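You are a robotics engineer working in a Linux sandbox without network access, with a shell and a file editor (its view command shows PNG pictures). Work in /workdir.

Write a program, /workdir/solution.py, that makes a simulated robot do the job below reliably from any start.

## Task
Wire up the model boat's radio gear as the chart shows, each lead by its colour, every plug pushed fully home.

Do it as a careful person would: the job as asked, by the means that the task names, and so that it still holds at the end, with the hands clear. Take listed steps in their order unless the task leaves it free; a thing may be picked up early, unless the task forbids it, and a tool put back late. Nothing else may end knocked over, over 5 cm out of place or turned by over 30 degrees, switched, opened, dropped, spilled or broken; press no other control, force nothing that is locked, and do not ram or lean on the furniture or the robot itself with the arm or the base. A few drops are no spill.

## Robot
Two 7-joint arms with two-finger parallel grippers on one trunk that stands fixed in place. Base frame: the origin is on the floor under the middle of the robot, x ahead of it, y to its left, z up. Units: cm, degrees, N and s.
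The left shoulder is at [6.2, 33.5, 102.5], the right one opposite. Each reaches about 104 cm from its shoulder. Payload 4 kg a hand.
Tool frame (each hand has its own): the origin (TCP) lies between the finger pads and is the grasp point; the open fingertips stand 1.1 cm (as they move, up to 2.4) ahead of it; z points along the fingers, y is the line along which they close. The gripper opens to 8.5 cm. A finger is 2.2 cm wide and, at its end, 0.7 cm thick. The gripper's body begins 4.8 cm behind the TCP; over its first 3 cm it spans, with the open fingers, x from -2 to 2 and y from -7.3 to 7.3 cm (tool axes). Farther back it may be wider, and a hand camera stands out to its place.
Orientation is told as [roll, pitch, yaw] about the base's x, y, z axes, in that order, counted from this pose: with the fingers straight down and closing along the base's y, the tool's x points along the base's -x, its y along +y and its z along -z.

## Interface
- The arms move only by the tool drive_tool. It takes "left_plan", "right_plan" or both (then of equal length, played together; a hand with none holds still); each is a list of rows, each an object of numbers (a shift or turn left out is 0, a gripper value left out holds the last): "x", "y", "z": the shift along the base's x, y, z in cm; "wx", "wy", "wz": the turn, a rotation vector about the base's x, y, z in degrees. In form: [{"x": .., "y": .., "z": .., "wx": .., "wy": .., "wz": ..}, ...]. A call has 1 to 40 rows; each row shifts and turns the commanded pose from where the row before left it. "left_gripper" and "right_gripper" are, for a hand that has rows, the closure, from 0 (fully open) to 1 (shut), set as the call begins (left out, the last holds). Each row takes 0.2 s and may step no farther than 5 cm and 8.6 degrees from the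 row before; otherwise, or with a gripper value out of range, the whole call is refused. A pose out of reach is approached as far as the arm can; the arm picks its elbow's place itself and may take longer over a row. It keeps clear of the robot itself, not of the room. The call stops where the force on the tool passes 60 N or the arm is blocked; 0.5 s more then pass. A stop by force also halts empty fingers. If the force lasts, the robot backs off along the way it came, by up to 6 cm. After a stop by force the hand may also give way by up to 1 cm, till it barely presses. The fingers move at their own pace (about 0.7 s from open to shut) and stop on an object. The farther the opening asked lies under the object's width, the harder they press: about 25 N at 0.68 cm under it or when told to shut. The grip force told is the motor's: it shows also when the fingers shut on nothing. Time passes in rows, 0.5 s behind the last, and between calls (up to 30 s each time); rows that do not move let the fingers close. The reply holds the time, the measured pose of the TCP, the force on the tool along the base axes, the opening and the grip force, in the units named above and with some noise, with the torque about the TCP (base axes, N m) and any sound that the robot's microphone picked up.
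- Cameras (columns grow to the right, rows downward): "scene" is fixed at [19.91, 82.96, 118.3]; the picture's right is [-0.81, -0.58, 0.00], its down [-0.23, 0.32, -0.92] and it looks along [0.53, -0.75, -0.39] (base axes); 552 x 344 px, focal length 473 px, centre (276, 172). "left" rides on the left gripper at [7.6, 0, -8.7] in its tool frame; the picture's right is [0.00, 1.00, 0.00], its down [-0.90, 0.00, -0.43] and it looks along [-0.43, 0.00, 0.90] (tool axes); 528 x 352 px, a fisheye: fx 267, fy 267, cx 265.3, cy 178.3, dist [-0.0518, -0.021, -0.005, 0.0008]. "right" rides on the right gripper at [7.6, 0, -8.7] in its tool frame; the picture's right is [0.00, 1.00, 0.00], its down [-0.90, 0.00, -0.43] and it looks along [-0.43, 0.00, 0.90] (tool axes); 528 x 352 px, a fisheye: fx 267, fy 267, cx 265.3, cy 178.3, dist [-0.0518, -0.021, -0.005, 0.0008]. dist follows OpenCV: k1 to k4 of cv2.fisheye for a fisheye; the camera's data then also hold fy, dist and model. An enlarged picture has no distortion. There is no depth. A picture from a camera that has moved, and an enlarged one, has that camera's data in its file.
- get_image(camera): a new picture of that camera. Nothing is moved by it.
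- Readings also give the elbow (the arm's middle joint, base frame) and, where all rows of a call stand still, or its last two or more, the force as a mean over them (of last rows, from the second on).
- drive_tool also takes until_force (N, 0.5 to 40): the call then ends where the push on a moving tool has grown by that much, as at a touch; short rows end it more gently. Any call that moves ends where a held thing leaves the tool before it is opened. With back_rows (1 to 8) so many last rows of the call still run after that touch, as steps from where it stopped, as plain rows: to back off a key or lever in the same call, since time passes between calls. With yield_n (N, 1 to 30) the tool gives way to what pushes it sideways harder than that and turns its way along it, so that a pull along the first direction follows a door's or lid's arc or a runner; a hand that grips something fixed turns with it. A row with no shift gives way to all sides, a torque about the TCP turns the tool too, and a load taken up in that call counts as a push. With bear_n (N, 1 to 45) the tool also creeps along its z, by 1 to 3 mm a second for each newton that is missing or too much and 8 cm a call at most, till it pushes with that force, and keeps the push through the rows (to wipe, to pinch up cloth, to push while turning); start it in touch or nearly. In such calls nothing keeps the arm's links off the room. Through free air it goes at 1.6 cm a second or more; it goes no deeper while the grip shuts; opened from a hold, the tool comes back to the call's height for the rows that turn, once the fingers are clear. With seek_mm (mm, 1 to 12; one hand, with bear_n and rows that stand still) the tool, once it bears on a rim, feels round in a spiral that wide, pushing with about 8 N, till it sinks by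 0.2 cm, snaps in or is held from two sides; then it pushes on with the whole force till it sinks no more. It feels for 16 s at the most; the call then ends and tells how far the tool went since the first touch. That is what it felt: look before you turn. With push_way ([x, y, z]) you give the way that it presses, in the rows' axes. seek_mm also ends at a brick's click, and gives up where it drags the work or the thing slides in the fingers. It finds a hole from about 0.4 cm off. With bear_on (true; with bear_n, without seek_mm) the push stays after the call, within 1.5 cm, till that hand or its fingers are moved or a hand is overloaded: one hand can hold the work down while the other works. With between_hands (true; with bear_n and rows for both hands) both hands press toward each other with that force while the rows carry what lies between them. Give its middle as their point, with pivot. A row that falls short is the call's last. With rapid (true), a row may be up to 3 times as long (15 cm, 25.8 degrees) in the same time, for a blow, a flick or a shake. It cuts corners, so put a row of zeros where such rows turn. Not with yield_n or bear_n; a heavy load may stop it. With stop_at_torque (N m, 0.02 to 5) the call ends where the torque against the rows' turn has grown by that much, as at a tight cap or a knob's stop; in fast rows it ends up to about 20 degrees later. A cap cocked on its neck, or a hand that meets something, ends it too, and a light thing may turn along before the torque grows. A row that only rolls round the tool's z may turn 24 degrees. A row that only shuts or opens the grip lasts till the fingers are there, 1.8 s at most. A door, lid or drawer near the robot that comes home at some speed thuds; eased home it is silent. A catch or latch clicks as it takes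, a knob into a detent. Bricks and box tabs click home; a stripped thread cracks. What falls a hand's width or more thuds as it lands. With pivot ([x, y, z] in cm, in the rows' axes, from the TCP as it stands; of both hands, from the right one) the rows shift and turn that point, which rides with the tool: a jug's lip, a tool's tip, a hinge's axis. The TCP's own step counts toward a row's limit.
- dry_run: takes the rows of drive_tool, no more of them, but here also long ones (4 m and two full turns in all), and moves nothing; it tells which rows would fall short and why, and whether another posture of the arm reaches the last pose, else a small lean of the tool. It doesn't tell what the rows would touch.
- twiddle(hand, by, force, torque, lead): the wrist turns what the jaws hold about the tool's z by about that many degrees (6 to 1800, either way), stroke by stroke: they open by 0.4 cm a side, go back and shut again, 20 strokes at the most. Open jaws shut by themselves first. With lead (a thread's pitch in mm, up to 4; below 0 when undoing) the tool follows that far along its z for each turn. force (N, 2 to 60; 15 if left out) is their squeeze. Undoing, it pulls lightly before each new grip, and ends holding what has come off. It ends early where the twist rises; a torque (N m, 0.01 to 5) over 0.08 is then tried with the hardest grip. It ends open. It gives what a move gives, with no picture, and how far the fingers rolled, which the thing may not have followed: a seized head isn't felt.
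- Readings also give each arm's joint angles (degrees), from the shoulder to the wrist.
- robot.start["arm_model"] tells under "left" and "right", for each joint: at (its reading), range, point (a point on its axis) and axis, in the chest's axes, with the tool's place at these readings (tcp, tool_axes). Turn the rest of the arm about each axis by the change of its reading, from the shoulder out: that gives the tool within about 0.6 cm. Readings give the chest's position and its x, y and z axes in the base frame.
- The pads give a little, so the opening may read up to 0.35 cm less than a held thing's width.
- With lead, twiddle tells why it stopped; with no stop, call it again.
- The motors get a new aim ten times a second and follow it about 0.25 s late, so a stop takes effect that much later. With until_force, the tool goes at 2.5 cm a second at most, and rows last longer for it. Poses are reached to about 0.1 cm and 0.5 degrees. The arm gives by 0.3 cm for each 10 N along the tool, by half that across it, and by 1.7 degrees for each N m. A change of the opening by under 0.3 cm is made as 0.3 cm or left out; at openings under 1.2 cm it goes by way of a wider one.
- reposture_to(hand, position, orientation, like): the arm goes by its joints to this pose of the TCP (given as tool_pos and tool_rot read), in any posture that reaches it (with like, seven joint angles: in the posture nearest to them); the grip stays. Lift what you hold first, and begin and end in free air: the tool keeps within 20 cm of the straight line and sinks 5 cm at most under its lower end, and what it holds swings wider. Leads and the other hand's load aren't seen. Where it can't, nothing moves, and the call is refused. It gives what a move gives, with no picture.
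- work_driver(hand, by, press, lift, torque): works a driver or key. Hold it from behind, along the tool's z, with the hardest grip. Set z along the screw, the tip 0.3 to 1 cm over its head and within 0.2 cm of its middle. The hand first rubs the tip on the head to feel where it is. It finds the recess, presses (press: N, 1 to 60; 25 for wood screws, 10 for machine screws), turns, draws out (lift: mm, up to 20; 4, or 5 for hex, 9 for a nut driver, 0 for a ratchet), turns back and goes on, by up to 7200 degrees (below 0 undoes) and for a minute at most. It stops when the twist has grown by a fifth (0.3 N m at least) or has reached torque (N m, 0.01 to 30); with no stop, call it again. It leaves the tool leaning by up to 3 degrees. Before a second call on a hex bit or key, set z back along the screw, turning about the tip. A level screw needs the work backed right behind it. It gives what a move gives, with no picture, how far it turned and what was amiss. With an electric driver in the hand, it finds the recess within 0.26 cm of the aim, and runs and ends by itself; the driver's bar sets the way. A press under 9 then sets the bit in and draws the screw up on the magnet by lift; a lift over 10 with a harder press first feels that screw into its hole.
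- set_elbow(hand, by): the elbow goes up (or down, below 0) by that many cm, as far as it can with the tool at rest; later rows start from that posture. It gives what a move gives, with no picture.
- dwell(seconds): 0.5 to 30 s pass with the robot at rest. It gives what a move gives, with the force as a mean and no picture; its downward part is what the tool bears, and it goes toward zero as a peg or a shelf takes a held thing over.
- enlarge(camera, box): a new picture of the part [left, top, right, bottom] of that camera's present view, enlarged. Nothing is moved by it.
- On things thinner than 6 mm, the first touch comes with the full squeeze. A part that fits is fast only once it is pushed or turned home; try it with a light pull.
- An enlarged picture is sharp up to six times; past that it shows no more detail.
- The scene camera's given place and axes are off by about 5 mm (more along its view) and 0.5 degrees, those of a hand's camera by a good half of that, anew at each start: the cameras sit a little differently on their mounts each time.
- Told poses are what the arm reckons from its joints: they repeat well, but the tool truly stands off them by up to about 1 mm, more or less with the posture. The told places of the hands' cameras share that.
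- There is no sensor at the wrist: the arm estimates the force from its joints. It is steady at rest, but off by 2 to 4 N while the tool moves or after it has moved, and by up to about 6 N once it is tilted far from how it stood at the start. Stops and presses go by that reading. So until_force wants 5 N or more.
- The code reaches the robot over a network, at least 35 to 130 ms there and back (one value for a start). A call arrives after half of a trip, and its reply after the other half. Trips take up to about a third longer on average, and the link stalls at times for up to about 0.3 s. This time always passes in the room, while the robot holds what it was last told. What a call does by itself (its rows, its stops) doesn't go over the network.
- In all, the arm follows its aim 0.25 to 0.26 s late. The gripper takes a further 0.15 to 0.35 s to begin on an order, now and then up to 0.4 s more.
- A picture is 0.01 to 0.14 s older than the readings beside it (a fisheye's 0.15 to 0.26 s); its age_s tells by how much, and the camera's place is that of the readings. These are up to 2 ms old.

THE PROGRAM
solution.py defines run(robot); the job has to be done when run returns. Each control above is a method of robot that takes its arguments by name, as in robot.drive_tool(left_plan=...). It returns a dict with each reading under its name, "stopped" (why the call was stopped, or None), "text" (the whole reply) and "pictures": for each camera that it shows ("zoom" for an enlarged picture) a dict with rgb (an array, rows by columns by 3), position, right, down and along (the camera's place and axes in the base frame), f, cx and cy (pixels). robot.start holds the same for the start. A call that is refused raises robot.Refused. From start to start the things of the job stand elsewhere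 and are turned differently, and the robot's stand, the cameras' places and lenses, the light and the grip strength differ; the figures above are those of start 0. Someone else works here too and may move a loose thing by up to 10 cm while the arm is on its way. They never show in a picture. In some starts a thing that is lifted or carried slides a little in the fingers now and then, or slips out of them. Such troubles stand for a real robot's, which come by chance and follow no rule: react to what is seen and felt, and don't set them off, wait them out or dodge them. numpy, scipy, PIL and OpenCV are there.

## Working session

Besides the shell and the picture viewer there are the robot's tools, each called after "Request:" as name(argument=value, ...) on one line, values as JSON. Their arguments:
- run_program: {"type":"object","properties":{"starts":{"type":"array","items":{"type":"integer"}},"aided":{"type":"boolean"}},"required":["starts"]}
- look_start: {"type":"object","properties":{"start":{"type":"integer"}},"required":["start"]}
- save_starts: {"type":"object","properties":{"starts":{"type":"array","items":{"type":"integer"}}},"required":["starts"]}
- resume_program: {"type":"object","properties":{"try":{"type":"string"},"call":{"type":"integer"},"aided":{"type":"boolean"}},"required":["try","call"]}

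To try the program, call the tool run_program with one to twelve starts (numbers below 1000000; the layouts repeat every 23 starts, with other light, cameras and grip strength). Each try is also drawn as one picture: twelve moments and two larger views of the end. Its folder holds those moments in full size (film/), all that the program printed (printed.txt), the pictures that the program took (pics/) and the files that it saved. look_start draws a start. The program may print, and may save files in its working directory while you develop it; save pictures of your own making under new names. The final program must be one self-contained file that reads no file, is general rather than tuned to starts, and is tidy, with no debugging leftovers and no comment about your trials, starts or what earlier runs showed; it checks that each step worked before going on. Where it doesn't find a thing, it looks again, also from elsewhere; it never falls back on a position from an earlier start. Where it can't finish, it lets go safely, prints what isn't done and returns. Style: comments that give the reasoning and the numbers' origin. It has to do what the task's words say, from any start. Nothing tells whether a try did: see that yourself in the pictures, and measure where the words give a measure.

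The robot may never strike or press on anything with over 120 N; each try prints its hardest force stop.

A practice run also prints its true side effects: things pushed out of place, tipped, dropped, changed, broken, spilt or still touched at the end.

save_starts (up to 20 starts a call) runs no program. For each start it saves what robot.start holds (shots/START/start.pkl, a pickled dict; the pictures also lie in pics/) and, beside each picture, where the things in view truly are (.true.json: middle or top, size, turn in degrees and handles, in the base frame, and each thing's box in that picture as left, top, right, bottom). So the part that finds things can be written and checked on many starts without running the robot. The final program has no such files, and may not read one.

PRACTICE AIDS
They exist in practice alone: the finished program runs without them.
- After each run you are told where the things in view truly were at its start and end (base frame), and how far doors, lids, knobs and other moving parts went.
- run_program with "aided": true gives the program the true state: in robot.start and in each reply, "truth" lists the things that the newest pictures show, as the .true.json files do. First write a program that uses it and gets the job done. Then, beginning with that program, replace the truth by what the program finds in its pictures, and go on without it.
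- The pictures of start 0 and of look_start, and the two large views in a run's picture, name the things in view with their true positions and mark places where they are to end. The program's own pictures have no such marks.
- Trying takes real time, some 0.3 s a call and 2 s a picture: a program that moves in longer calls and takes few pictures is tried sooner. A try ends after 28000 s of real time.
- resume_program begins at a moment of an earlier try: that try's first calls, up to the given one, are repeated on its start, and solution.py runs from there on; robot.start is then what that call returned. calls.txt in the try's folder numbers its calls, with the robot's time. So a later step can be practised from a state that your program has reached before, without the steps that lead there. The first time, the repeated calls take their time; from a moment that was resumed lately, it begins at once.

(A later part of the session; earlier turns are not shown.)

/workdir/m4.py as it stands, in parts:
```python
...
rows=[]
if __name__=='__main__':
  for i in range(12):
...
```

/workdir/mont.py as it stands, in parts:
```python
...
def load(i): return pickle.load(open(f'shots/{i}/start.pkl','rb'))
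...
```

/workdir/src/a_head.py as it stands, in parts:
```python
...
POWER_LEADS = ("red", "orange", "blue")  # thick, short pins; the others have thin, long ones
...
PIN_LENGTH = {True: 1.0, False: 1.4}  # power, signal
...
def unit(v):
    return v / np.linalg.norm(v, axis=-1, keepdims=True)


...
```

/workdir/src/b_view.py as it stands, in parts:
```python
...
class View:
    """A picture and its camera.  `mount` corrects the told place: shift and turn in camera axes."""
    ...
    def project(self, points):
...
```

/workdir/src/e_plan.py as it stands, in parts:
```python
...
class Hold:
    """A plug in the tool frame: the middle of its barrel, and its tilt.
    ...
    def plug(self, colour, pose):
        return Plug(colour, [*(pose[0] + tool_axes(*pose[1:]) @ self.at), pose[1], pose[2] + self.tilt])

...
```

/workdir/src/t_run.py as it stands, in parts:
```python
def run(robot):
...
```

Request:
run_program(starts=[0,2,3])

```text
start 0: the program ran to its end; ended at 689 s after 330 calls; force stops 0; side effects: none; picture: runs/011_start0/film.png
truly, at the start (base frame, cm): red lead middle [84.5, 35.9, 74.2]; red plug middle [75.3, 37.2, 74.6], turned -81.0 degrees; red plug middle [76.2, 31.7, 74.6], turned -81.0 degrees; orange lead middle [81.6, 45.1, 74.2]; orange plug middle [72.5, 47.4, 74.6], turned -87.0 degrees; orange plug middle [72.8, 41.8, 74.6], turned -87.0 degrees; blue lead middle [85.1, 23.4, 74.2]; blue plug middle [76.0, 26.9, 74.6], turned -75.0 degrees; blue plug middle [77.4, 21.6, 74.6], turned -75.0 degrees; yellow lead middle [87.5, -5.6, 74.2]; yellow plug middle [79.5, -2.0, 74.6], turned -63.0 degrees; yellow plug middle [82.0, -6.9, 74.6], turned -63.0 degrees; green lead middle [82.8, -16.4, 74.2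]; green plug middle [73.2, -16.1, 74.6], turned -75.0 degrees; green plug middle [74.7, -21.4, 74.6], turned -75.0 degrees; white lead middle [84.9, 12.0, 74.2]
truly, at the end (base frame, cm): red lead middle [57.2, 43.6, 81.0]; red plug middle [60.9, 45.2, 80.0], turned 159.0 degrees; red plug middle [60.8, 37.8, 79.1], turned -112.0 degrees; orange lead middle [68.5, 37.5, 78.0]; orange plug middle [70.2, 50.2, 74.7], turned 179.0 degrees; orange plug middle [60.8, 33.4, 79.1], turned -78.0 degrees; blue lead middle [57.9, 13.7, 81.0]; blue plug middle [60.8, 22.8, 79.1], turned -82.0 degrees; blue plug middle [60.8, 11.0, 79.5], turned 81.0 degrees; yellow lead middle [59.2, 12.5, 79.0]; yellow plug middle [60.8, 3.6, 78.7], turned -56.0 degrees; yellow plug middle [59.3, 15.1, 76.3], turned 109.0 degrees; green lead middle [80.4, -13.2, 74.2]; green plug middle [72.6, -15.8, 74.7], turned -42.0 degrees; green plug middle [75.8, -23.1, 74.7], turned -19.0 degrees; white lead middle [84.9, 12.0, 74.2]
7 689 540

start 2: the program ran to its end; ended at 553 s after 277 calls; force stops 0; side effects: none; picture: runs/011_start2/film.png
truly, at the start (base frame, cm): red lead middle [86.1, 14.7, 74.2]; red plug middle [76.9, 13.2, 74.6], turned -63.0 degrees; red plug middle [79.4, 8.2, 74.6], turned -63.0 degrees; orange lead middle [81.0, 22.3, 74.2]; orange plug middle [72.1, 25.3, 74.6], turned -92.0 degrees; orange plug middle [71.9, 19.8, 74.6], turned -92.0 degrees; blue lead middle [80.4, -6.0, 74.2]; blue plug middle [73.2, 0.0, 74.6], turned -113.0 degrees; blue plug middle [71.0, -5.1, 74.6], turned -113.0 degrees; yellow lead middle [91.3, -31.7, 75.3]; yellow plug middle [85.4, -23.8, 74.6], turned -118.0 degrees; yellow plug middle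 [82.9, -28.6, 74.6], turned -118.0 degrees; green lead middle [81.6, -34.6, 74.2]; green plug middle [72.7, -31.0, 74.6], turned -95.0 degrees; green plug middle [72.2, -36.5, 74.6], turned -96.0 degrees; white lead middle [84.8, -10.0, 74.3]
truly, at the end (base frame, cm): red lead middle [62.8, 25.4, 81.7]; red plug middle [60.9, 17.9, 79.6], turned -96.0 degrees; red plug middle [60.8, 25.2, 79.5], turned -36.0 degrees; orange lead middle [68.5, 13.5, 78.2]; orange plug middle [70.9, 24.8, 74.7], turned -177.0 degrees; orange plug middle [60.8, 13.4, 79.1], turned -112.0 degrees; blue lead middle [80.0, -5.4, 74.2]; blue plug middle [72.6, 1.6, 74.7], turned -118.0 degrees; blue plug middle [71.0, -5.1, 74.7], turned -113.0 degrees; yellow lead middle [63.8, -7.8, 80.5]; yellow plug middle [60.8, -1.6, 78.9], turned -150.0 degrees; yellow plug middle [60.8, -16.4, 78.7], turned -110.0 degrees; green lead middle [66.2, -26.8, 79.7]; green plug middle [60.8, -32.6, 79.3], turned -59.0 degrees; green plug middle [69.5, -34.5, 74.7], turned -3.0 degrees; white lead middle [76.4, -6.4, 74.7]
6 553 423

start 3: the program ran to its end; ended at 613 s after 297 calls; force stops 0; side effects: none; picture: runs/011_start3/film.png
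truly, at the start (base frame, cm): red lead middle [87.3, 19.4, 74.3]; red plug middle [79.0, 20.9, 74.6], turned -81.0 degrees; red plug middle [79.8, 15.4, 74.6], turned -81.0 degrees; orange lead middle [86.4, 29.2, 74.2]; orange plug middle [80.8, 36.7, 74.6], turned -126.0 degrees; orange plug middle [77.5, 32.2, 74.6], turned -126.0 degrees; blue lead middle [82.3, 5.8, 74.2]; blue plug middle [74.5, 11.0, 74.6], turned -106.0 degrees; blue plug middle [72.9, 5.7, 74.6], turned -106.0 degrees; yellow lead middle [82.2, -12.3, 74.2]; yellow plug middle [72.7, -13.9, 74.6], turned -64.0 degrees; yellow plug middle [75.2, -18.9, 74.6], turned -64.0 degrees; green lead middle [81.5, -25.1, 74.2]; green plug middle [72.0, -23.5, 74.6], turned -83.0 degrees; green plug middle [72.7, -29.0, 74.6], turned -83.0 degrees; white lead middle [81.3, -2.7, 74.2]
truly, at the end (base frame, cm): red lead middle [65.6, 31.2, 80.1]; red plug middle [60.7, 27.8, 79.1], turned -81.0 degrees; red plug middle [62.8, 34.6, 79.3], turned -134.0 degrees; orange lead middle [68.1, 16.5, 77.2]; orange plug middle [63.2, 23.0, 78.5], turned 8.0 degrees; orange plug middle [61.4, 18.0, 78.5], turned 111.0 degrees; blue lead middle [65.8, 7.6, 84.1]; blue plug middle [60.8, 12.8, 79.1], turned -111.0 degrees; blue plug middle [60.8, 1.0, 79.5], turned -74.0 degrees; yellow lead middle [74.0, -3.4, 77.3]; yellow plug middle [72.1, -13.3, 74.7], turned -58.0 degrees; yellow plug middle [64.3, -5.8, 78.2], turned 149.0 degrees; green lead middle [70.0, -18.8, 75.8]; green plug middle [60.9, -22.9, 78.9], turned -61.0 degrees; green plug middle [70.7, -29.6, 74.7], turned -6.0 degrees; white lead middle [81.3, -2.7, 74.2]
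8 613 466
```

```bash
cd /workdir && cat > lg.sh <<'E'
#!/bin/bash
# lg.sh run : short log
grep -v '^  <' runs/$1/log.txt | grep -v "^\[[0-9]*\]    \(red\|orange\|blue\|yellow\|green\|white\) " | grep -v "  option" | cut -c1-${2:-160}
E
chmod +x lg.sh; ./lg.sh 011_start0
```

```text
[25] calib [60.87 10.82 74.18 -0.12 -0.03  0.06  0.1   0.06  0.11 -0.06  0.06 -0.1  -0.06  0.13 -0.01  0.01] 46 46 0.038
[25] views {'left': 7, 'right': 5}
[37] CONNECT orange FUSE OUT left
[39]   close 0.94 [0.02 0.07 0.   0.24 0.  ]
[43]   hold 0.7 [-0.3   0.    1.99] 8 seen [ 0.13  0.14 -0.1 ] 6.6
[45]   hole [-0.14 -0.03  0.  ]
[47]   pushed ['snap'] [ 0.04  0.13 -0.3 ] 98.1
[57] SETBACK the orange plug cannot be reached
[61] SETBACK the orange plug cannot be reached
[65] SETBACK the orange plug cannot be reached
[69] CONNECT red FUSE IN left
[71]   close 0.92 [-0.09 -0.02 -0.   -0.54  0.  ]
[78]   close 0.86 [  0.16   0.05  -0.   -24.15   0.  ]
[82]   hold 0.74 [-0.29  0.    2.08] 12 seen [0.04 0.06 0.23] 1.7
[84]   hole [-0.09  0.06  0.  ]
[86]   pushed ['snap'] [-0.02  0.05 -0.12] 100.2
[95] CONNECT red BATTERY OUT left
[97]   close 0.99 [ 0.08  0.    0.   -0.56  0.  ]
[101]   hold 0.8 [-0.29  0.    1.69] 12 seen [0.07 0.13 0.1 ] -5.7
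[103]   hole [-0.19 -0.16  0.  ]
[105]   pushed [] [ 0.09  0.11 -0.07] 92.0
[119] CONNECT green SERVO IN right
[121]   close 0.84 [-0.41 -0.12  0.    1.74  0.  ]
[128]   close 0.14 [ -0.09  -0.06   0.   -29.01   0.  ]
[128] SETBACK the green plug is not where it was
[134] CONNECT green SERVO IN right
[136]   close 0.79 [-0.06 -0.14 -0.    6.39  0.  ]
[143]   close 0.47 [  0.37  -0.05  -0.   -30.81   0.  ]
[145] SETBACK the fingers did not close on the barrel
[151] SETBACK the green plug cannot be reached
[155] SETBACK the green plug cannot be reached
[159] CONNECT yellow RECEIVER SPEED right
[161]   close 0.92 [-0.1  -0.05 -0.   -0.02  0.  ]
[168]   close 0.13 [ 0.11  0.08  0.   -9.44  0.  ]
[168] SETBACK the yellow plug is not where it was
[174] SETBACK the yellow plug cannot be reached
[178] CONNECT yellow RECEIVER SPEED right
[180]   close 0.68 [ 0.05 -0.14  0.    1.61 -0.  ]
[184]   hold 0.71 [-0.29  0.    2.01] 12 seen [0.13 0.17 0.08] 0.6
[186]   hole [0.16 0.15 0.  ]
[188]   pushed ['snap'] [ 0.21  0.39 -0.2 ] 100.4
[197] CONNECT yellow CONTROLLER SIGNAL left
[200]   close 0.77 [ 0.42 -0.21  0.    4.43  0.  ]
[205]   hold 0.54 [-0.29  0.    2.46] 12 seen [ 0.38  0.07 -0.42] 1.4
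[207]   hole [-0.1  0.1  0. ]
[209]   pushed [] [-0.14 -0.33 -0.09] 90.8
[228] CONNECT blue CONTROLLER MOTOR left
[230]   close 0.9 [ 0.07  0.05  0.   -0.02  0.  ]
[237]   close 0.91 [ 0.03 -0.21  0.   -1.26  0.  ]
[241]   hold 0.7 [-0.29  0.    2.08] 12 seen [0.12 0.12 0.08] 5.5
[243]   hole [-0.1   0.07  0.  ]
[245]   pushed ['snap'] [ 0.09  0.19 -0.29] 100.3
[255] CONNECT blue MOTOR IN left
[257]   close 0.9 [0.05 0.02 0.   0.59 0.  ]
[264]   close 0.62 [  0.35   0.44   0.   -13.25   0.  ]
[269]   hold 0.76 [-0.29  0.    2.08] 12 seen [0.62 0.03 0.32] 13.6
[271]   hole [-0.11  0.17  0.  ]
[273]   pushed ['snap'] [ 0.07  0.1  -0.66] 99.9
[308] CONNECT white RECEIVER LIGHT left
[310]   close 0.19 [ 0.22  0.38  0.   -7.86 -0.  ]
[310] SETBACK the white plug is not where it was
[316] SETBACK the white plug cannot be reached
[320] SETBACK the white plug cannot be reached
[324] CONNECT white RECEIVER LIGHT right
[327]   close 0.15 [ 0.3  -0.18 -0.   -2.53  0.  ]
[327] SETBACK the white plug is not where it was
```

View /workdir/runs/011_start0/film.png

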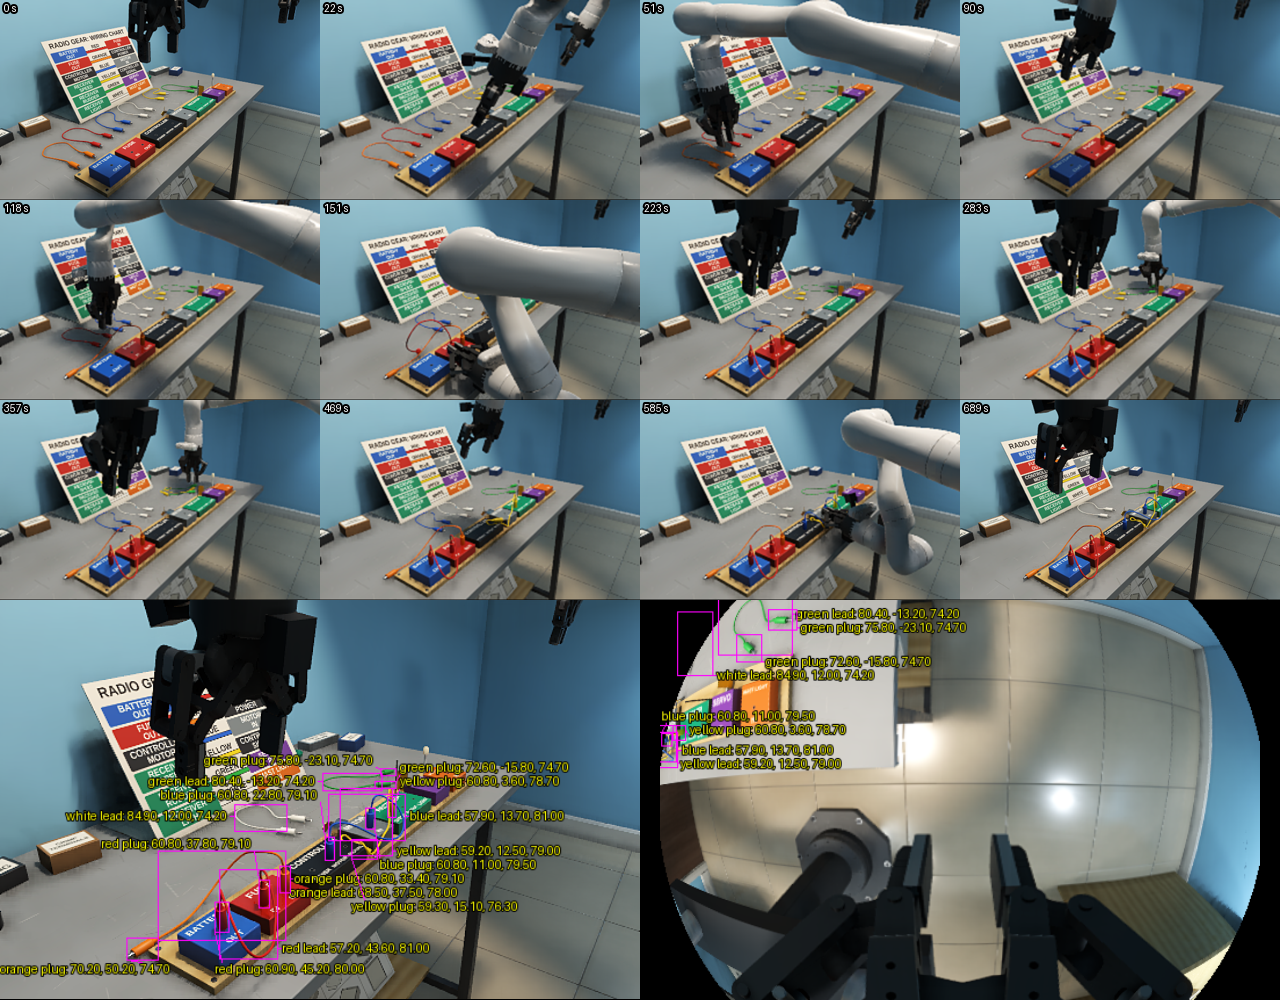

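```bash
cd /workdir && grep -h -E '^  <(42|44|46|47|49|50|104|106|105|107|108|187|188|208|209)>' runs/011_start0/log.txt | cut -c1-330; for s in 2 3; do ./lg.sh 011_start$s | grep -E "CONN|SETB|pushed|hold|hole" | sed 's/^\[\([0-9]*\)\] */\1 /' | tr '\n' ';' | cut -c1-2600; echo; done; ls runs/011_start0/pics | grep png | tr '\n' ' ' | sed 's/_zoom.png//g'
```

```text
  <42> 61.9 drive l n=25 [62.03, 32.83, 87.59] [-0.9, 82.1, -165.3] F [0.7, -2.3, -0.3] g 1.29 24.6 J [20, 62, 3, 135, -33, -95, -12] el 121  
  <44> 64.3 drive l n=8 [59.08, 32.77, 81.9] [-0.8, 82.0, -165.1] F [0.5, -2.5, 1.9] g 1.29 24.5 J [22, 74, 2, 134, -37, -104, -19] el 113  
  <46> 65.9 drive l n=4 [59.1, 32.75, 81.39] [-0.8, 82.0, -164.6] F [-0.7, -1.0, 2.2] g 1.29 24.8 J [22, 75, 2, 134, -38, -104, -19] el 113  
  <47> 71.3 drive l n=3 [58.86, 32.81, 79.36] [134.8, 89.8, -28.2] F [-2.5, -1.5, 1.4] g 1.29 25.0 J [23, 85, 2, 127, -44, -113, -24] el 105 stopped in row 3 (left hand): it sank and bears again, or is held from two sides; the comm ['the left tool went since the first touch: [-0.22, 0.04, -1.34]', 'heard: snap']
  <49> 72.9 drive l n=1 [58.85, 32.81, 79.36] [138.2, 89.8, -24.8] F [-1.9, -1.6, 0.3] g 2.55 0.0 J [23, 85, 2, 127, -44, -113, -24] el 105  
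  <50> 75.2 drive l n=8 [54.07, 31.44, 80.36] [2.2, 82.3, -161.8] F [0.1, -0.7, 0.3] g 2.55 0.1 J [33, 82, 6, 139, -49, -105, -35] el 108  
  <104> 190.4 drive l n=4 [59.5, 44.42, 81.93] [-0.2, 77.9, -152.5] F [-2.3, 0.8, 1.6] g 1.29 24.9 J [-11, 72, -19, 133, -26, -108, 6] el 115  
  <105> 208.2 drive l n=3 [59.55, 44.51, 80.39] [1.2, 80.0, -151.3] F [0.3, -1.7, 10.3] g 1.29 24.5 J [-9, 76, -16, 131, -25, -111, 2] el 112  ['the left tool went since the first touch: [-0.14, -0.03, -0.33]']
  <107> 210.0 drive l n=1 [59.54, 44.51, 80.39] [1.1, 80.1, -151.5] F [-0.7, 0.1, 0.3] g 2.62 0.0 J [-9, 76, -16, 131, -25, -111, 2] el 112  
  <108> 212.2 drive l n=8 [54.89, 42.32, 80.71] [-1.3, 77.0, -153.0] F [0.1, -1.4, 0.6] g 2.62 0.1 J [1, 76, -12, 139, -37, -112, -10] el 112  
  <187> 372.1 drive r n=4 [59.13, 2.41, 81.47] [-0.7, 78.3, -152.8] F [-0.2, 0.8, -1.6] g 1.29 24.9 J [35, 67, -3, 121, -9, -87, 1] el 118  
  <188> 380.2 drive r n=3 [59.03, 2.72, 79.21] [11.0, 88.4, -143.1] F [0.5, 1.1, 0.6] g 1.29 24.9 J [38, 79, -3, 115, -13, -103, 0] el 110 stopped in row 3 (right hand): it sank and bears again, or is held from two sides; the com ['the right tool went since the first touch: [-0.13, 0.31, -1.81]', 'heard: snap']
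  <208> 424.5 drive l n=4 [58.56, 18.17, 81.93] [0.2, 77.9, -179.8] F [-0.2, -1.4, 1.0] g 1.29 24.8 J [26, 70, -8, 134, -30, -102, -5] el 116  
  <209> 442.3 drive l n=3 [58.37, 17.74, 80.06] [2.0, 78.8, -174.5] F [0.2, -3.7, 7.0] g 1.29 24.7 J [29, 73, -9, 130, -37, -103, -6] el 114  ['the left tool went since the first touch: [-0.18, -0.43, -0.66]']
37 CONNECT orange FUSE OUT left;43 hold 0.78 [-0.3   0.    1.99] 8 seen [-0.21  0.    0.47] -2.8;45 hole [-0.09 -0.11  0.  ];47 pushed ['snap'] [ 0.14 -0.27 -0.61] 96.2;57 SETBACK the orange plug cannot be reached;61 SETBACK the orange plug cannot be reached;65 SETBACK the orange plug cannot be reached;69 CONNECT red FUSE IN left;82 hold 0.64 [-0.29  0.    2.08] 12 seen [-0.04 -0.05 -0.05] 5.3;84 hole [-0.05 -0.14  0.  ];86 pushed [] [ 0.25 -0.21  0.3 ] 90.7;96 CONNECT red BATTERY OUT left;109 hold 0.67 [-0.29  0.    2.08] 12 seen [ 0.17 -0.07 -0.01] 0.4;111 hole [-0.11 -0.2   0.  ];113 pushed ['snap'] [ 0.21 -0.22 -0.48] 100.3;123 CONNECT green SERVO IN right;136 hold 0.55 [-0.29  0.    2.08] 12 seen [ 0.03 -0.06  0.04] -11.5;138 hole [0.15 0.01 0.  ];140 pushed ['snap'] [ 0.14 -0.06 -0.48] 100.1;150 SETBACK the green plug cannot be reached;154 SETBACK the green plug cannot be reached;158 SETBACK the green plug cannot be reached;162 CONNECT yellow RECEIVER SPEED right;175 hold 0.73 [-0.29  0.    2.08] 12 seen [ 0.27 -0.09 -0.08] 4.9;177 hole [0.17 0.07 0.  ];179 pushed ['snap'] [ 0.19  0.02 -0.57] 98.2;189 CONNECT yellow CONTROLLER SIGNAL right;196 hold 0.7 [-0.29  0.    2.08] 12 seen [ 0.12 -0.02 -0.07] 4.2;198 hole [ 0.11 -0.02  0.  ];200 pushed ['snap'] [ 0.04 -0.11 -0.23] 99.8;209 CONNECT blue CONTROLLER MOTOR left;215 SETBACK the left hand did not get there (out of reach);221 SETBACK the right hand did not get there (out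 of reach);222 SETBACK the right hand did not get there (out of reach);223 SETBACK the right hand did not get there (out of reach);231 SETBACK the white plug cannot be reached;239 CONNECT white RECEIVER LIGHT right;248 SETBACK the white plug is not where it was;266 CONNECT white MAST LIGHT IN right;267 SETBACK the right hand did not get there (out of reach);273 CONNECT white MAST LIGHT IN right;274 SETBACK the right hand did not get there (out of reach);

37 CONNECT orange FUSE OUT left;43 hold 0.85 [-0.29  0.    2.1 ] 12 seen [ 0.08 -0.02 -0.27] -10.3;45 hole None;47 pushed [] [-0.04 -0.07  0.66] 90.5;57 CONNECT orange CONTROLLER POWER left;63 hold 0.88 [-0.29  0.    1.66] 12 seen [ 0.   -0.04  0.05] -9.3;65 hole [0.01 0.05 0.  ];67 pushed [] [ 0.41  0.51 -0.47] 92.3;76 CONNECT red FUSE IN left;89 hold 0.74 [-0.29  0.    2.08] 12 seen [-0.25 -0.11  0.16] 0.3;91 hole [ 0.04 -0.07  0.  ];93 pushed ['snap'] [ 0.22 -0.14 -0.01] 97.1;103 CONNECT red BATTERY OUT left;109 hold 0.76 [-0.29  0.    1.88] 18 seen [ 0.03 -0.03 -0.05] -5.5;111 hole None;113 pushed [] [ 0.66 -0.41  0.54] 92.2;123 CONNECT green SERVO IN right;129 hold 0.7 [-0.29  0.    2.38] 12 seen [-0.23 -0.11  0.26] -8.9;131 hole None;133 pushed [] [ 0.08 -0.06  1.01] 91.1;143 SETBACK the green plug cannot be reached;147 SETBACK the green plug cannot be reached;151 SETBACK the green plug cannot be reached;155 CONNECT yellow RECEIVER SPEED right;164 SETBACK the yellow plug is not where it was;170 CONNECT yellow RECEIVER SPEED right;176 hold 0.82 [-0.29  0.    1.98] 12 seen [ 0.02 -0.11 -0.01] -4.0;178 hole None;180 pushed [] [ 0.02 -0.02  1.34] 90.6;193 SETBACK the yellow plug cannot be reached;197 SETBACK the yellow plug cannot be reached;202 CONNECT blue CONTROLLER MOTOR left;215 hold 0.65 [-0.29  0.    2.08] 12 seen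 [-0.14 -0.06 -0.32] 10.2;217 hole None;219 pushed ['snap'] [ 0.26 -0.08  0.84] 100.1;229 CONNECT blue MOTOR IN left;242 hold 0.72 [-0.29  0.    2.08] 12 seen [ 0.06 -0.02  0.1 ] 1.1;244 hole [-0.07  0.05  0.  ];246 pushed ['snap'] [ 0.04 -0.   -0.07] 94.0;260 CONNECT white RECEIVER LIGHT right;262 SETBACK the white plug is not where it was;272 CONNECT white RECEIVER LIGHT right;274 SETBACK the white plug is not where it was;284 CONNECT white RECEIVER LIGHT right;286 SETBACK the white plug is not where it was;296 SETBACK the white plug cannot be reached;

000_left.png 000_right.png 000_scene.png 002_scene.png 003_left.png 004_right.png 006 007 010 011 013 014 017 018 020 021 024 025 027 028 031 032 036 038 041 043 046 051 053 057 060 066 068 071 073 076 078 081 083 086 094 099 102 106 109 113 115 118 123 125 129 132 137 139 141 143 146 154 158 160 163 170 177 179 182 184 186 188 191 198 203 205 207 209 212 216 218 222 225 228 230 234 239 241 245 248 252 254 258 260 262 264 266 274 278 280 283 287 291 293 295 303 308 310 314 317 320 322 325 327 329 331 334 336 338 340 343 345 347 349 352 356 358 360 362 364 366 369 
```

```bash
cd /workdir && cat > pv.py <<'E'
import sys,re,glob,cv2,numpy as np,json
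def files(run):
    moves={int(m) for m in re.findall(r'^  <(\d+)>',open(f'runs/{run}/log.txt').read(),re.M)}
    fs=[f for f in sorted(glob.glob(f'runs/{run}/pics/*.png'),key=lambda f:int(f.split('/')[-1].split('_')[0])) if '/000_' not in f]
    ns=[n for n in range(1,3000) if n not in moves][:len(fs)]
    return dict(zip(ns,fs))
def pic(run,n):
    f=files(run)[n]; d=json.load(open(f[:-4]+'.json')); d['rgb']=cv2.imread(f)[:,:,::-1].copy(); return d
def montage(ims,cols,out='v/a.png'):
    rows=[np.hstack(ims[i:i+cols]) for i in range(0,len(ims),cols)]
    W=max(r.shape[1] for r in rows)
    cv2.imwrite(out,np.vstack([np.pad(r,((0,0),(0,W-r.shape[1]),(0,0))) for r in rows]))
def tile(im,H,label):
    s=H/im.shape[0]; im=cv2.resize(im,None,fx=s,fy=s,interpolation=cv2.INTER_CUBIC if s>1 else cv2.INTER_AREA)
    cv2.putText(im,label,(3,14),0,0.5,(0,255,255),1); return im
if __name__=='__main__':
    cols,H=int(sys.argv[1]),int(sys.argv[2]); ims=[]
    for a in sys.argv[3:]:
        if '_' in a: run=a; F=files(run); continue
        n=max(k for k in F if k<=int(a))
        ims.append(tile(cv2.imread(F[n]),H,f'{run[4:]}:{n}'))
    montage(ims,cols)
E
python3 pv.py 4 330 011_start0 101 103 106 109 205 207 210 213 011_start3 43 45 48 51 129 131 134 137; cat runs/011_start0/pics/046_zoom.json
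```

```text
{"position": [82.86, 42.2, 87.89], "right": [0.0507, -0.9987, 0.0029], "down": [-0.8362, -0.0408, 0.5469], "along": [-0.546, -0.0302, -0.8372], "f": 679.9, "cx": 265.0, "cy": 164.6, "age_s": 0.236}
```

View /workdir/v/a.png

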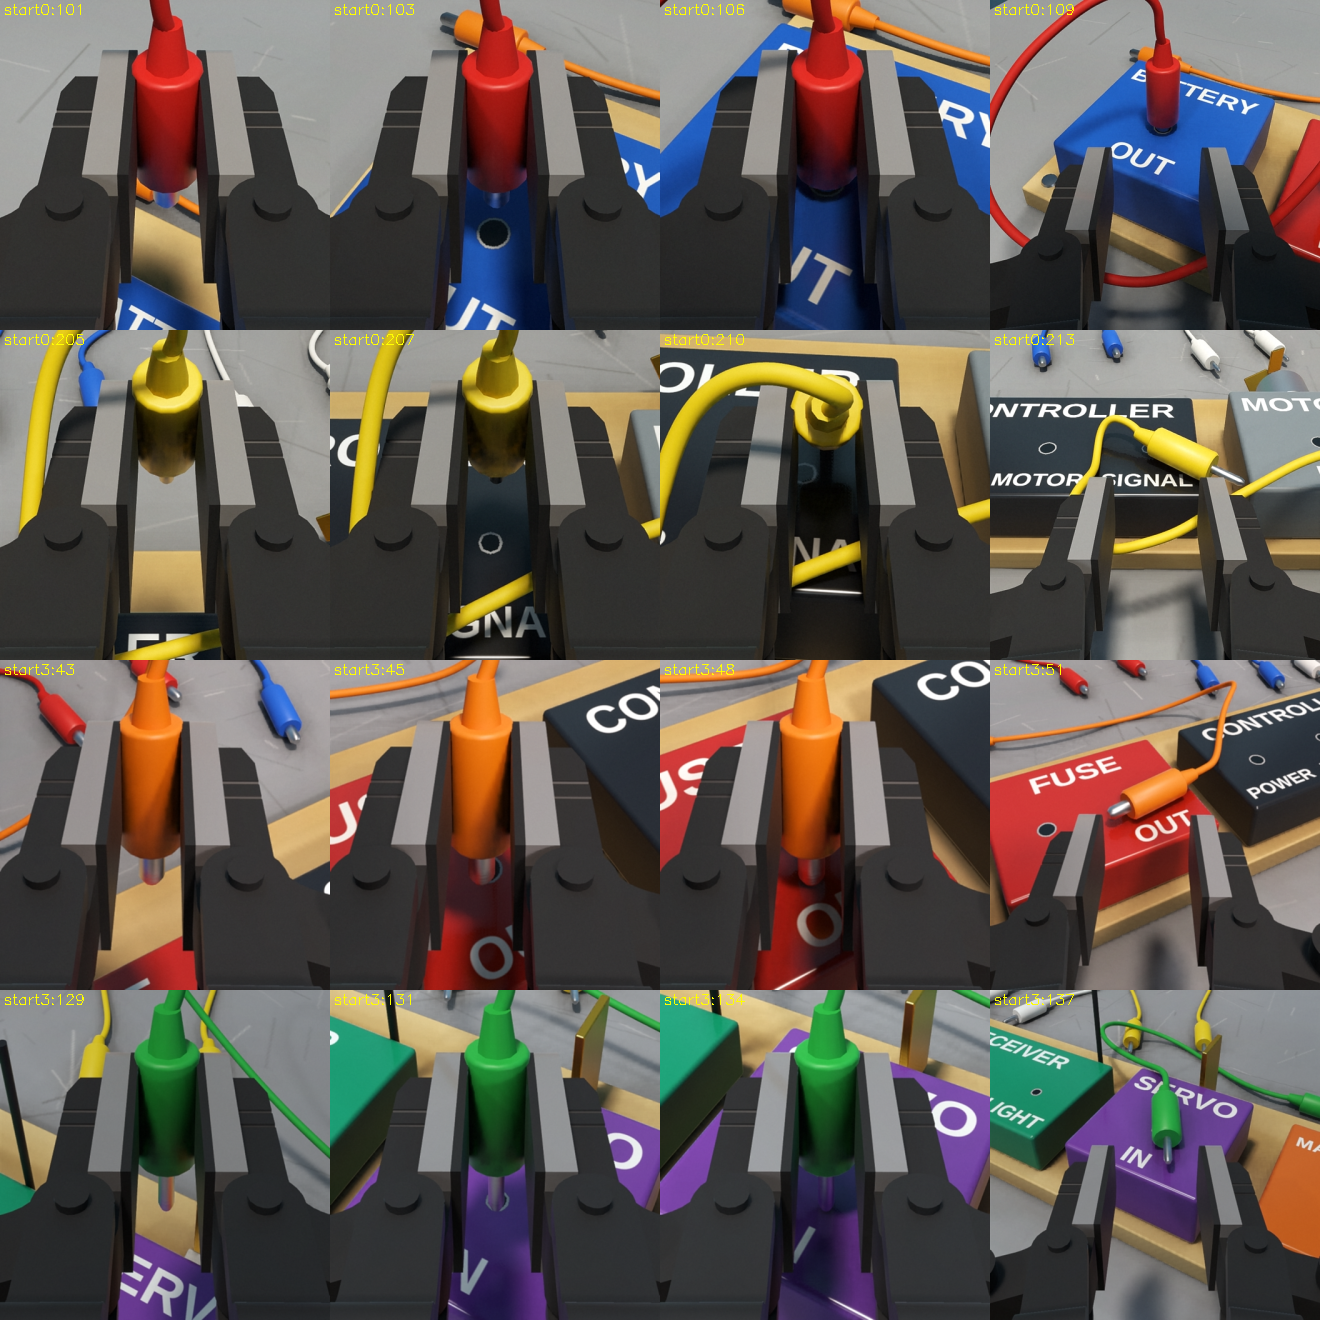

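```bash
cd /workdir && grep -v '^  <' runs/011_start3/log.txt | sed -n '1,22p' | cut -c1-220; echo; grep -v '^  <' runs/011_start0/log.txt | grep -E '^\[(57|151|174|178|197|316)\]' | cut -c1-250;  grep -E '^  <(21[0-9]|22[0-3])>' runs/011_start2/log.txt | cut -c1-200; python3 pv.py 3 400 011_start3 35 37 39 011_start0 78 128 143 168 264 310
```

```text
[25] calib [60.71  1.01 74.03  0.06  0.28 -0.29 -0.12  0.06 -0.14 -0.39 -0.08 -0.34 -0.15  0.16  0.26 -0.22] 62 62 0.049
[25] views {'left': 7, 'right': 7}
[33]    red 0.77[79.7 15.5  0.7  7.8 -6.3] 0.76[78.9 20.9  0.8  8.6 -5.1]
[33]    orange 0.72[ 80.6  36.6   0.9 315.8  14.3] 0.71[ 77.4  32.2   0.8 318.4  16.5]
[33]    blue 0.76[ 72.8   5.7   0.7 342.5  -5.9] 0.75[ 74.4  11.    0.8 343.1  -4.9] 0.33[ 64.7  34.    5.1 279.5  48.7]
[33]    white 0.90[72.8  1.4  0.6 -3.5  9.4]
[37]    red 0.73[79.7 15.3  0.4 18.3 15. ] 0.72[78.9 20.8  0.4 15.1 14.6]
[37]    orange 0.70[ 77.4  32.2   0.7 324.4  -7.7] 0.69[ 80.7  36.6   0.5 321.   19.3]
[37]    blue 0.77[ 74.4  10.9   0.6 342.4  -4.2]
[37]    white 0.57[64.9 26.4  7.6 68.6 35.8] 0.49[ 64.6  19.3   7.9 251.  -45.8] 0.37[ 61.6  39.9   3.  180.  -41.1]
[37]   option 20.7 left [ 77.41  32.16  74.68 324.4    0.  ] 0 clutter 0.0 [ 77.18  31.16  74.68 264.4    0.  ]
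[37]   option 8.7 left [ 80.7   36.64  74.48 321.02  19.31] 12 clutter 0.0 None
[37] CONNECT orange FUSE OUT left
[39]   close 0.9 [ 0.01  0.08 -0.    2.87  0.  ]
[43]   hold 0.85 [-0.29  0.    2.1 ] 12 seen [ 0.08 -0.02 -0.27] -10.3
[45]   hole None
[47]   pushed [] [-0.04 -0.07  0.66] 90.5
[57]    red 0.72[79.7 15.6  0.8 18.3 14.6] 0.70[78.8 21.1  0.8 15.2 14.1]
[57]    orange 0.71[ 73.9  30.3   1.  239.3  22.4] 0.48[61.6 23.8  8.4 68.  46.7]
[57]    blue 0.75[ 74.4  11.2   1.  340.9  -6.4]
[57]    white 0.59[65.1 26.7  8.5 66.8 44.1] 0.52[ 67.4  13.5   4.7 189.6  -6. ] 0.41[ 64.2  19.    6.5 257.2 -42.7] 0.33[63.4 38.3  8.2  1.9 33.5]
[57]   option 8.1 left [ 73.9   30.29  75.04 239.28  22.44] 12 clutter 0.0 None

[57]    red 0.79[76.3 31.7  0.8  7.6 -5.9] 0.78[75.4 37.1  0.7  9.6  1.7]
[57]    orange 0.71[ 70.3  49.9   1.  270.8   9.3]
[57]    blue 0.79[ 76.1  26.9   0.8 371.   -8.8] 0.76[77.6 21.4  0.6 27.2 15.9]
[57]    white 0.37[ 64.1  25.3   7.6 265.3 -33.2] 0.36[ 69.9  42.4   0.1 105.   67.8]
[57] SETBACK the orange plug cannot be reached
[151]    blue 0.51[ 91.6 -37.6   1.8 306.2 -21.5] 0.48[ 86.6 -31.9   8.6 299.1 -25.5]
[151]    yellow 0.72[82.5 -6.9  0.2 28.6 -3.6] 0.71[80.  -2.   0.2 27.9 -2. ]
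[151]    green 0.64[ 73.  -15.7   0.2 407.  -28.8]
[151]    white 0.72[ 64.1   0.    5.3 450.4 -16.7]
[151] SETBACK the green plug cannot be reached
[174]    blue 0.76[77.7 21.4  0.2 18.1 -5.6]
[174]    yellow 0.72[ 81.   -7.5   0.2 347.2  -2.1] 0.42[ 74.4 -18.2   1.7  92.3  21.1]
[174]    green 0.72[ 76.  -22.9   0.2  73.7  13.6]
[174]    white 0.59[ 82.7  -9.5   0.1 520.    5.5] 0.39[ 64.3 -21.4   5.1  80.5  30.9] 0.38[64.4 -7.4  6.1 -1.1 30.3]
[174] SETBACK the yellow plug cannot be reached
[178]    yellow 0.72[ 81.   -7.5   0.2 347.3  -3.8] 0.67[ 74.4 -18.8   0.5  91.9  10. ]
[178]    green 0.71[ 76.  -22.9   0.1  74.1  17.7]
[178]    white 0.35[ 64.6 -19.3   4.9  56.9  35.5] 0.30[ 64.2 -11.2   4.7 286.5  36.8]
[178]   option 112.6 left [ 81.    -7.47  74.33 347.26  -3.82] -28 clutter 0.5 [ 74.38  15.54  74.83 257.26   0.  ]
[178]   option 88.2 right [ 81.    -7.47  74.33 347.26  -3.82] -20 clutter 0.5 [ 71.29 -28.45  74.83 332.26   0.  ]
[178]   option 33.4 right [ 74.41 -18.82  74.67  91.92  10.  ] 12 clutter 0.25 None
[178] CONNECT yellow RECEIVER SPEED right
[197]    blue 0.55[ 89.7 -33.2   4.2 121.1  40.7]
[197]    yellow 0.69[ 76.1  -6.2   0.4 143.2 -13.3]
[197]    green 0.69[ 76.  -23.    0.2  76.2  25.6]
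[197]    white 0.69[ 92.9 -34.1   0.8 118.8  39.6] 0.44[ 65.2  -3.5   8.4 465.2 -39.1] 0.34[ 60.2  -6.7   4.1 340.3  20.1]
[197]   option 24.3 left [ 76.14  -6.17  74.56 143.21 -13.33] 12 clutter 0.16666666666666666 None
[197]   option 29.8 right [ 76.14  -6.17  74.56 143.21 -13.33] 12 clutter 0.16666666666666666 None
[197] CONNECT yellow CONTROLLER SIGNAL left
[316]    white 0.77[ 63.7  -3.6   4.  279.5 -26.2] 0.73[ 63.7  34.9   4.3 261.7  23. ] 0.64[ 63.5   0.1   6.1 272.6 -29.5]
[316] SETBACK the white plug cannot be reached
  <210> 435.6 drive r n=18 [49.99, -52.0, 104.17] [0.2, 10.0, 179.9] F [0.2, -0.1, -0.3] g 8.52 0.1 J [-21, 17, 7, 87, -7, 66, 29] el 142  
  <211> 440.2 drive l n=16 [72.83, 0.23, 79.98] [0.1, 7.9, 156.5] F [-1.5, 0.4, 0.0] g 2.56 0.3 J [13, 82, -82, 31, -97, -85, 158] el 108  
  <213> 443.1 drive l n=11 [72.93, 0.22, 76.52] [-0.1, 7.7, 157.4] F [0.1, -1.4, 0.2] g 2.56 0.1 J [13, 85, -81, 31, -96, -82, 157] el 106  
  <214> 444.4 drive l n=1 [73.03, 0.19, 76.57] [-0.2, 7.7, 157.8] F [-0.5, -1.4, 0.4] g 1.28 28.6 J [14, 85, -81, 31, -97, -82, 157] el 106  
  <215> 446.6 drive l n=22 [72.81, 1.55, 81.13] [0.1, 7.2, 141.1] F [1.0, 0.0, 0.8] g 1.28 29.0 J [12, 84, -94, 30, -88, -90, 175] el 107  
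  <216> 447.8 drive l n=1 [72.8, 1.56, 81.02] [0.1, 7.2, 141.1] F [1.1, -0.1, 1.0] g 2.64 0.0 J [12, 84, -94, 30, -88, -90, 175] el 107  
  <217> 449.0 drive l n=9 [72.43, 1.84, 84.9] [-0.3, 7.5, 141.6] F [-1.6, -0.3, -0.6] g 2.64 0.1 J [12, 81, -94, 31, -89, -92, 174] el 109  
  <218> 449.7 drive l n=26 [72.32, 1.85, 86.07] [-0.3, 7.5, 141.5] F [-1.2, -0.4, 0.0] g 2.64 0.1 J [12, 81, -100, 30, -83, -95, 175] el 109  
  <219> 453.7 drive r n=17 [64.03, -10.48, 99.65] [0.1, 21.6, -167.5] F [-0.7, 0.3, -1.2] g 8.52 0.1 J [22, 30, 0, 78, 5, 49, -13] el 138  
  <221> 455.2 drive r n=6 [61.86, -0.85, 99.66] [0.1, 22.1, -167.5] F [-0.4, 0.1, -0.1] g 8.52 0.2 J [34, 33, 1, 73, 9, 52, -25] el 137  
  <222> 456.0 drive r n=3 [61.87, -0.87, 99.68] [0.1, 22.2, -167.6] F [-0.3, 0.1, 0.0] g 8.52 0.0 J [34, 33, 1, 73, 8, 52, -25] el 137  
  <223> 456.8 drive r n=3 [61.87, -0.87, 99.68] [0.1, 22.2, -167.6] F [-0.4, 0.1, 0.0] g 8.52 0.1 J [34, 33, 1, 73, 8, 52, -25] el 137  
```

View /workdir/v/a.png

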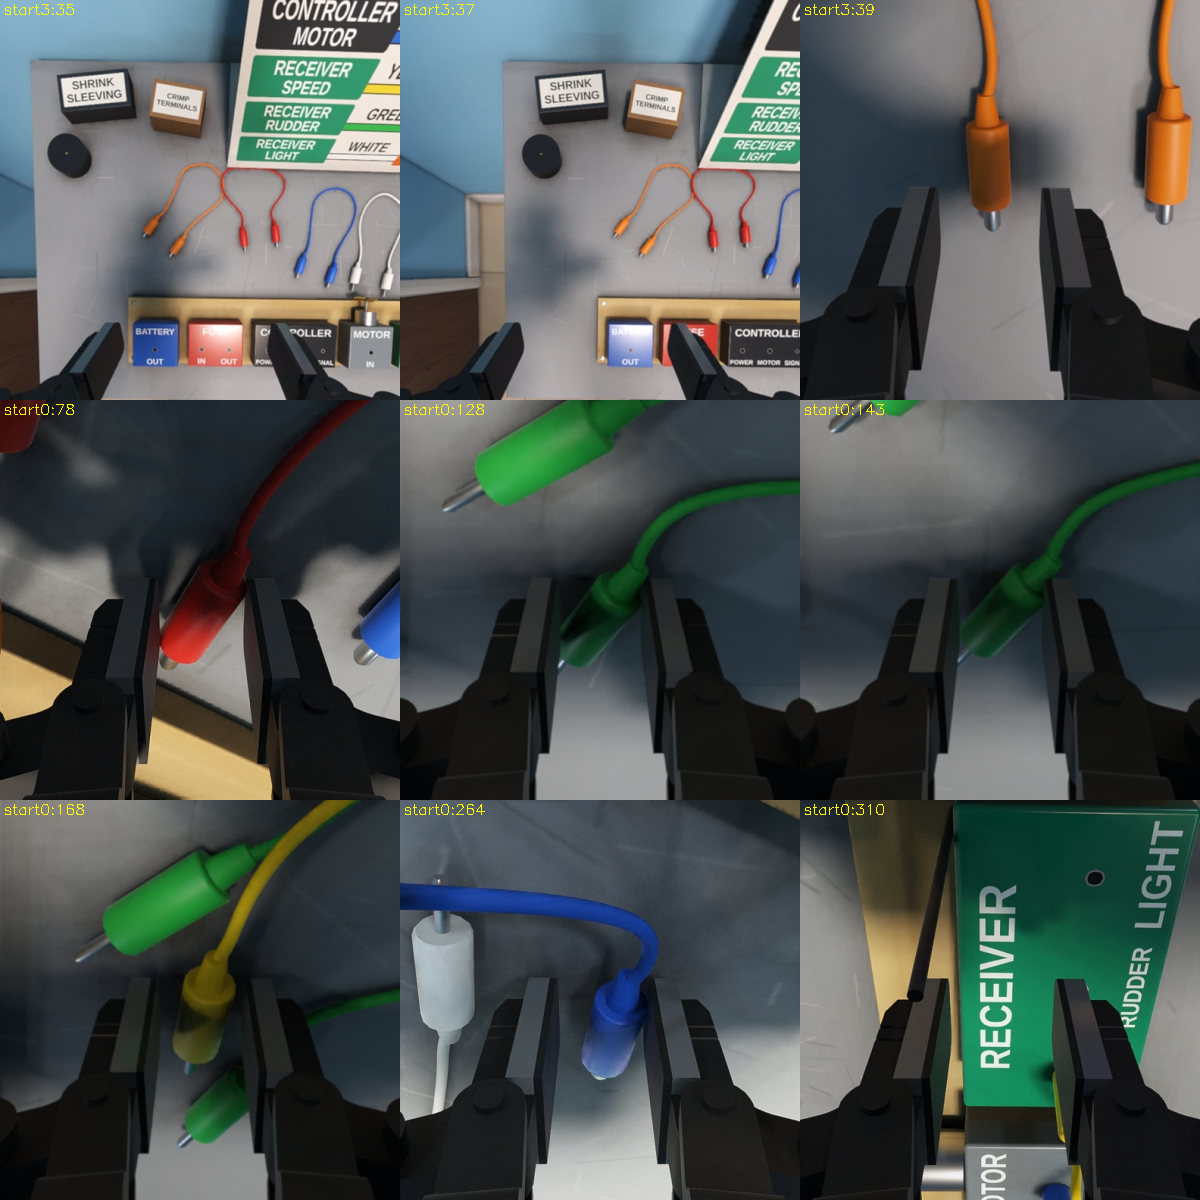

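```bash
cd /workdir && cat > off.py <<'E'
import sys,glob,pickle,time,json,numpy as np,pv
exec(''.join(open(f).read() for f in sorted(glob.glob('src/[a-e]_*.py'))))
np.set_printoptions(precision=2,suppress=True,linewidth=200)
def note(*a): print(*a)
def keep(*a): pass
def cal(run): return pickle.load(open(glob.glob(f'runs/{run}/k*_cal.pkl')[0],'rb'))
def view(run,n,hand):
    c=cal(run); v=View(pv.pic(run,n),c['mounts'][hand]); v.gain=c['gains'][hand]; return v
def kept(run,name): return [(int(f.split('/')[-1][1:].split('_')[0]),pickle.load(open(f,'rb'))) for f in sorted(glob.glob(f'runs/{run}/k*_{name}.pkl'))]
def draw(v,plug,im=None,col=(0,255,0)):
    im=v.rgb[:,:,::-1].copy() if im is None else im
    u=plug.pin; s=unit(np.cross(u,plug.at-v.at)); m=np.cross(u,s); L=PIN_LENGTH[plug.colour in POWER_LEADS]
    a=np.linspace(0,2*np.pi,24)[:,None]
    for t,r in ((1.4,.65),(-1.4,.65),(-2.2,.25),(1.4+L,0.03)):
        for p in v.project(plug.at+t*u+r*(np.cos(a)*s+np.sin(a)*m)): cv2.circle(im,(int(p[0]),int(p[1])),1,col,-1)
    return im
E
cat > t2.py <<'E'
from off import *
ims=[]
for run,ns in (('011_start0',(82,241,184)),('011_start2',(43,109,136,175,196)),('011_start3',(89,242))):
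    for n,k in kept(run,'hold'):
        if n in ns:
            v=view(run,n,k['hand']); p=Hold(k['at'],k['tilt']).plug(k['colour'],k['pose'])
            ims.append(pv.tile(draw(v,p,col=(255,255,0))[0:400,164:364],640,f'{run[-1]}:{n}'))
pv.montage(ims,5)
E
python3 t2.py
```

```text
(no output)
```

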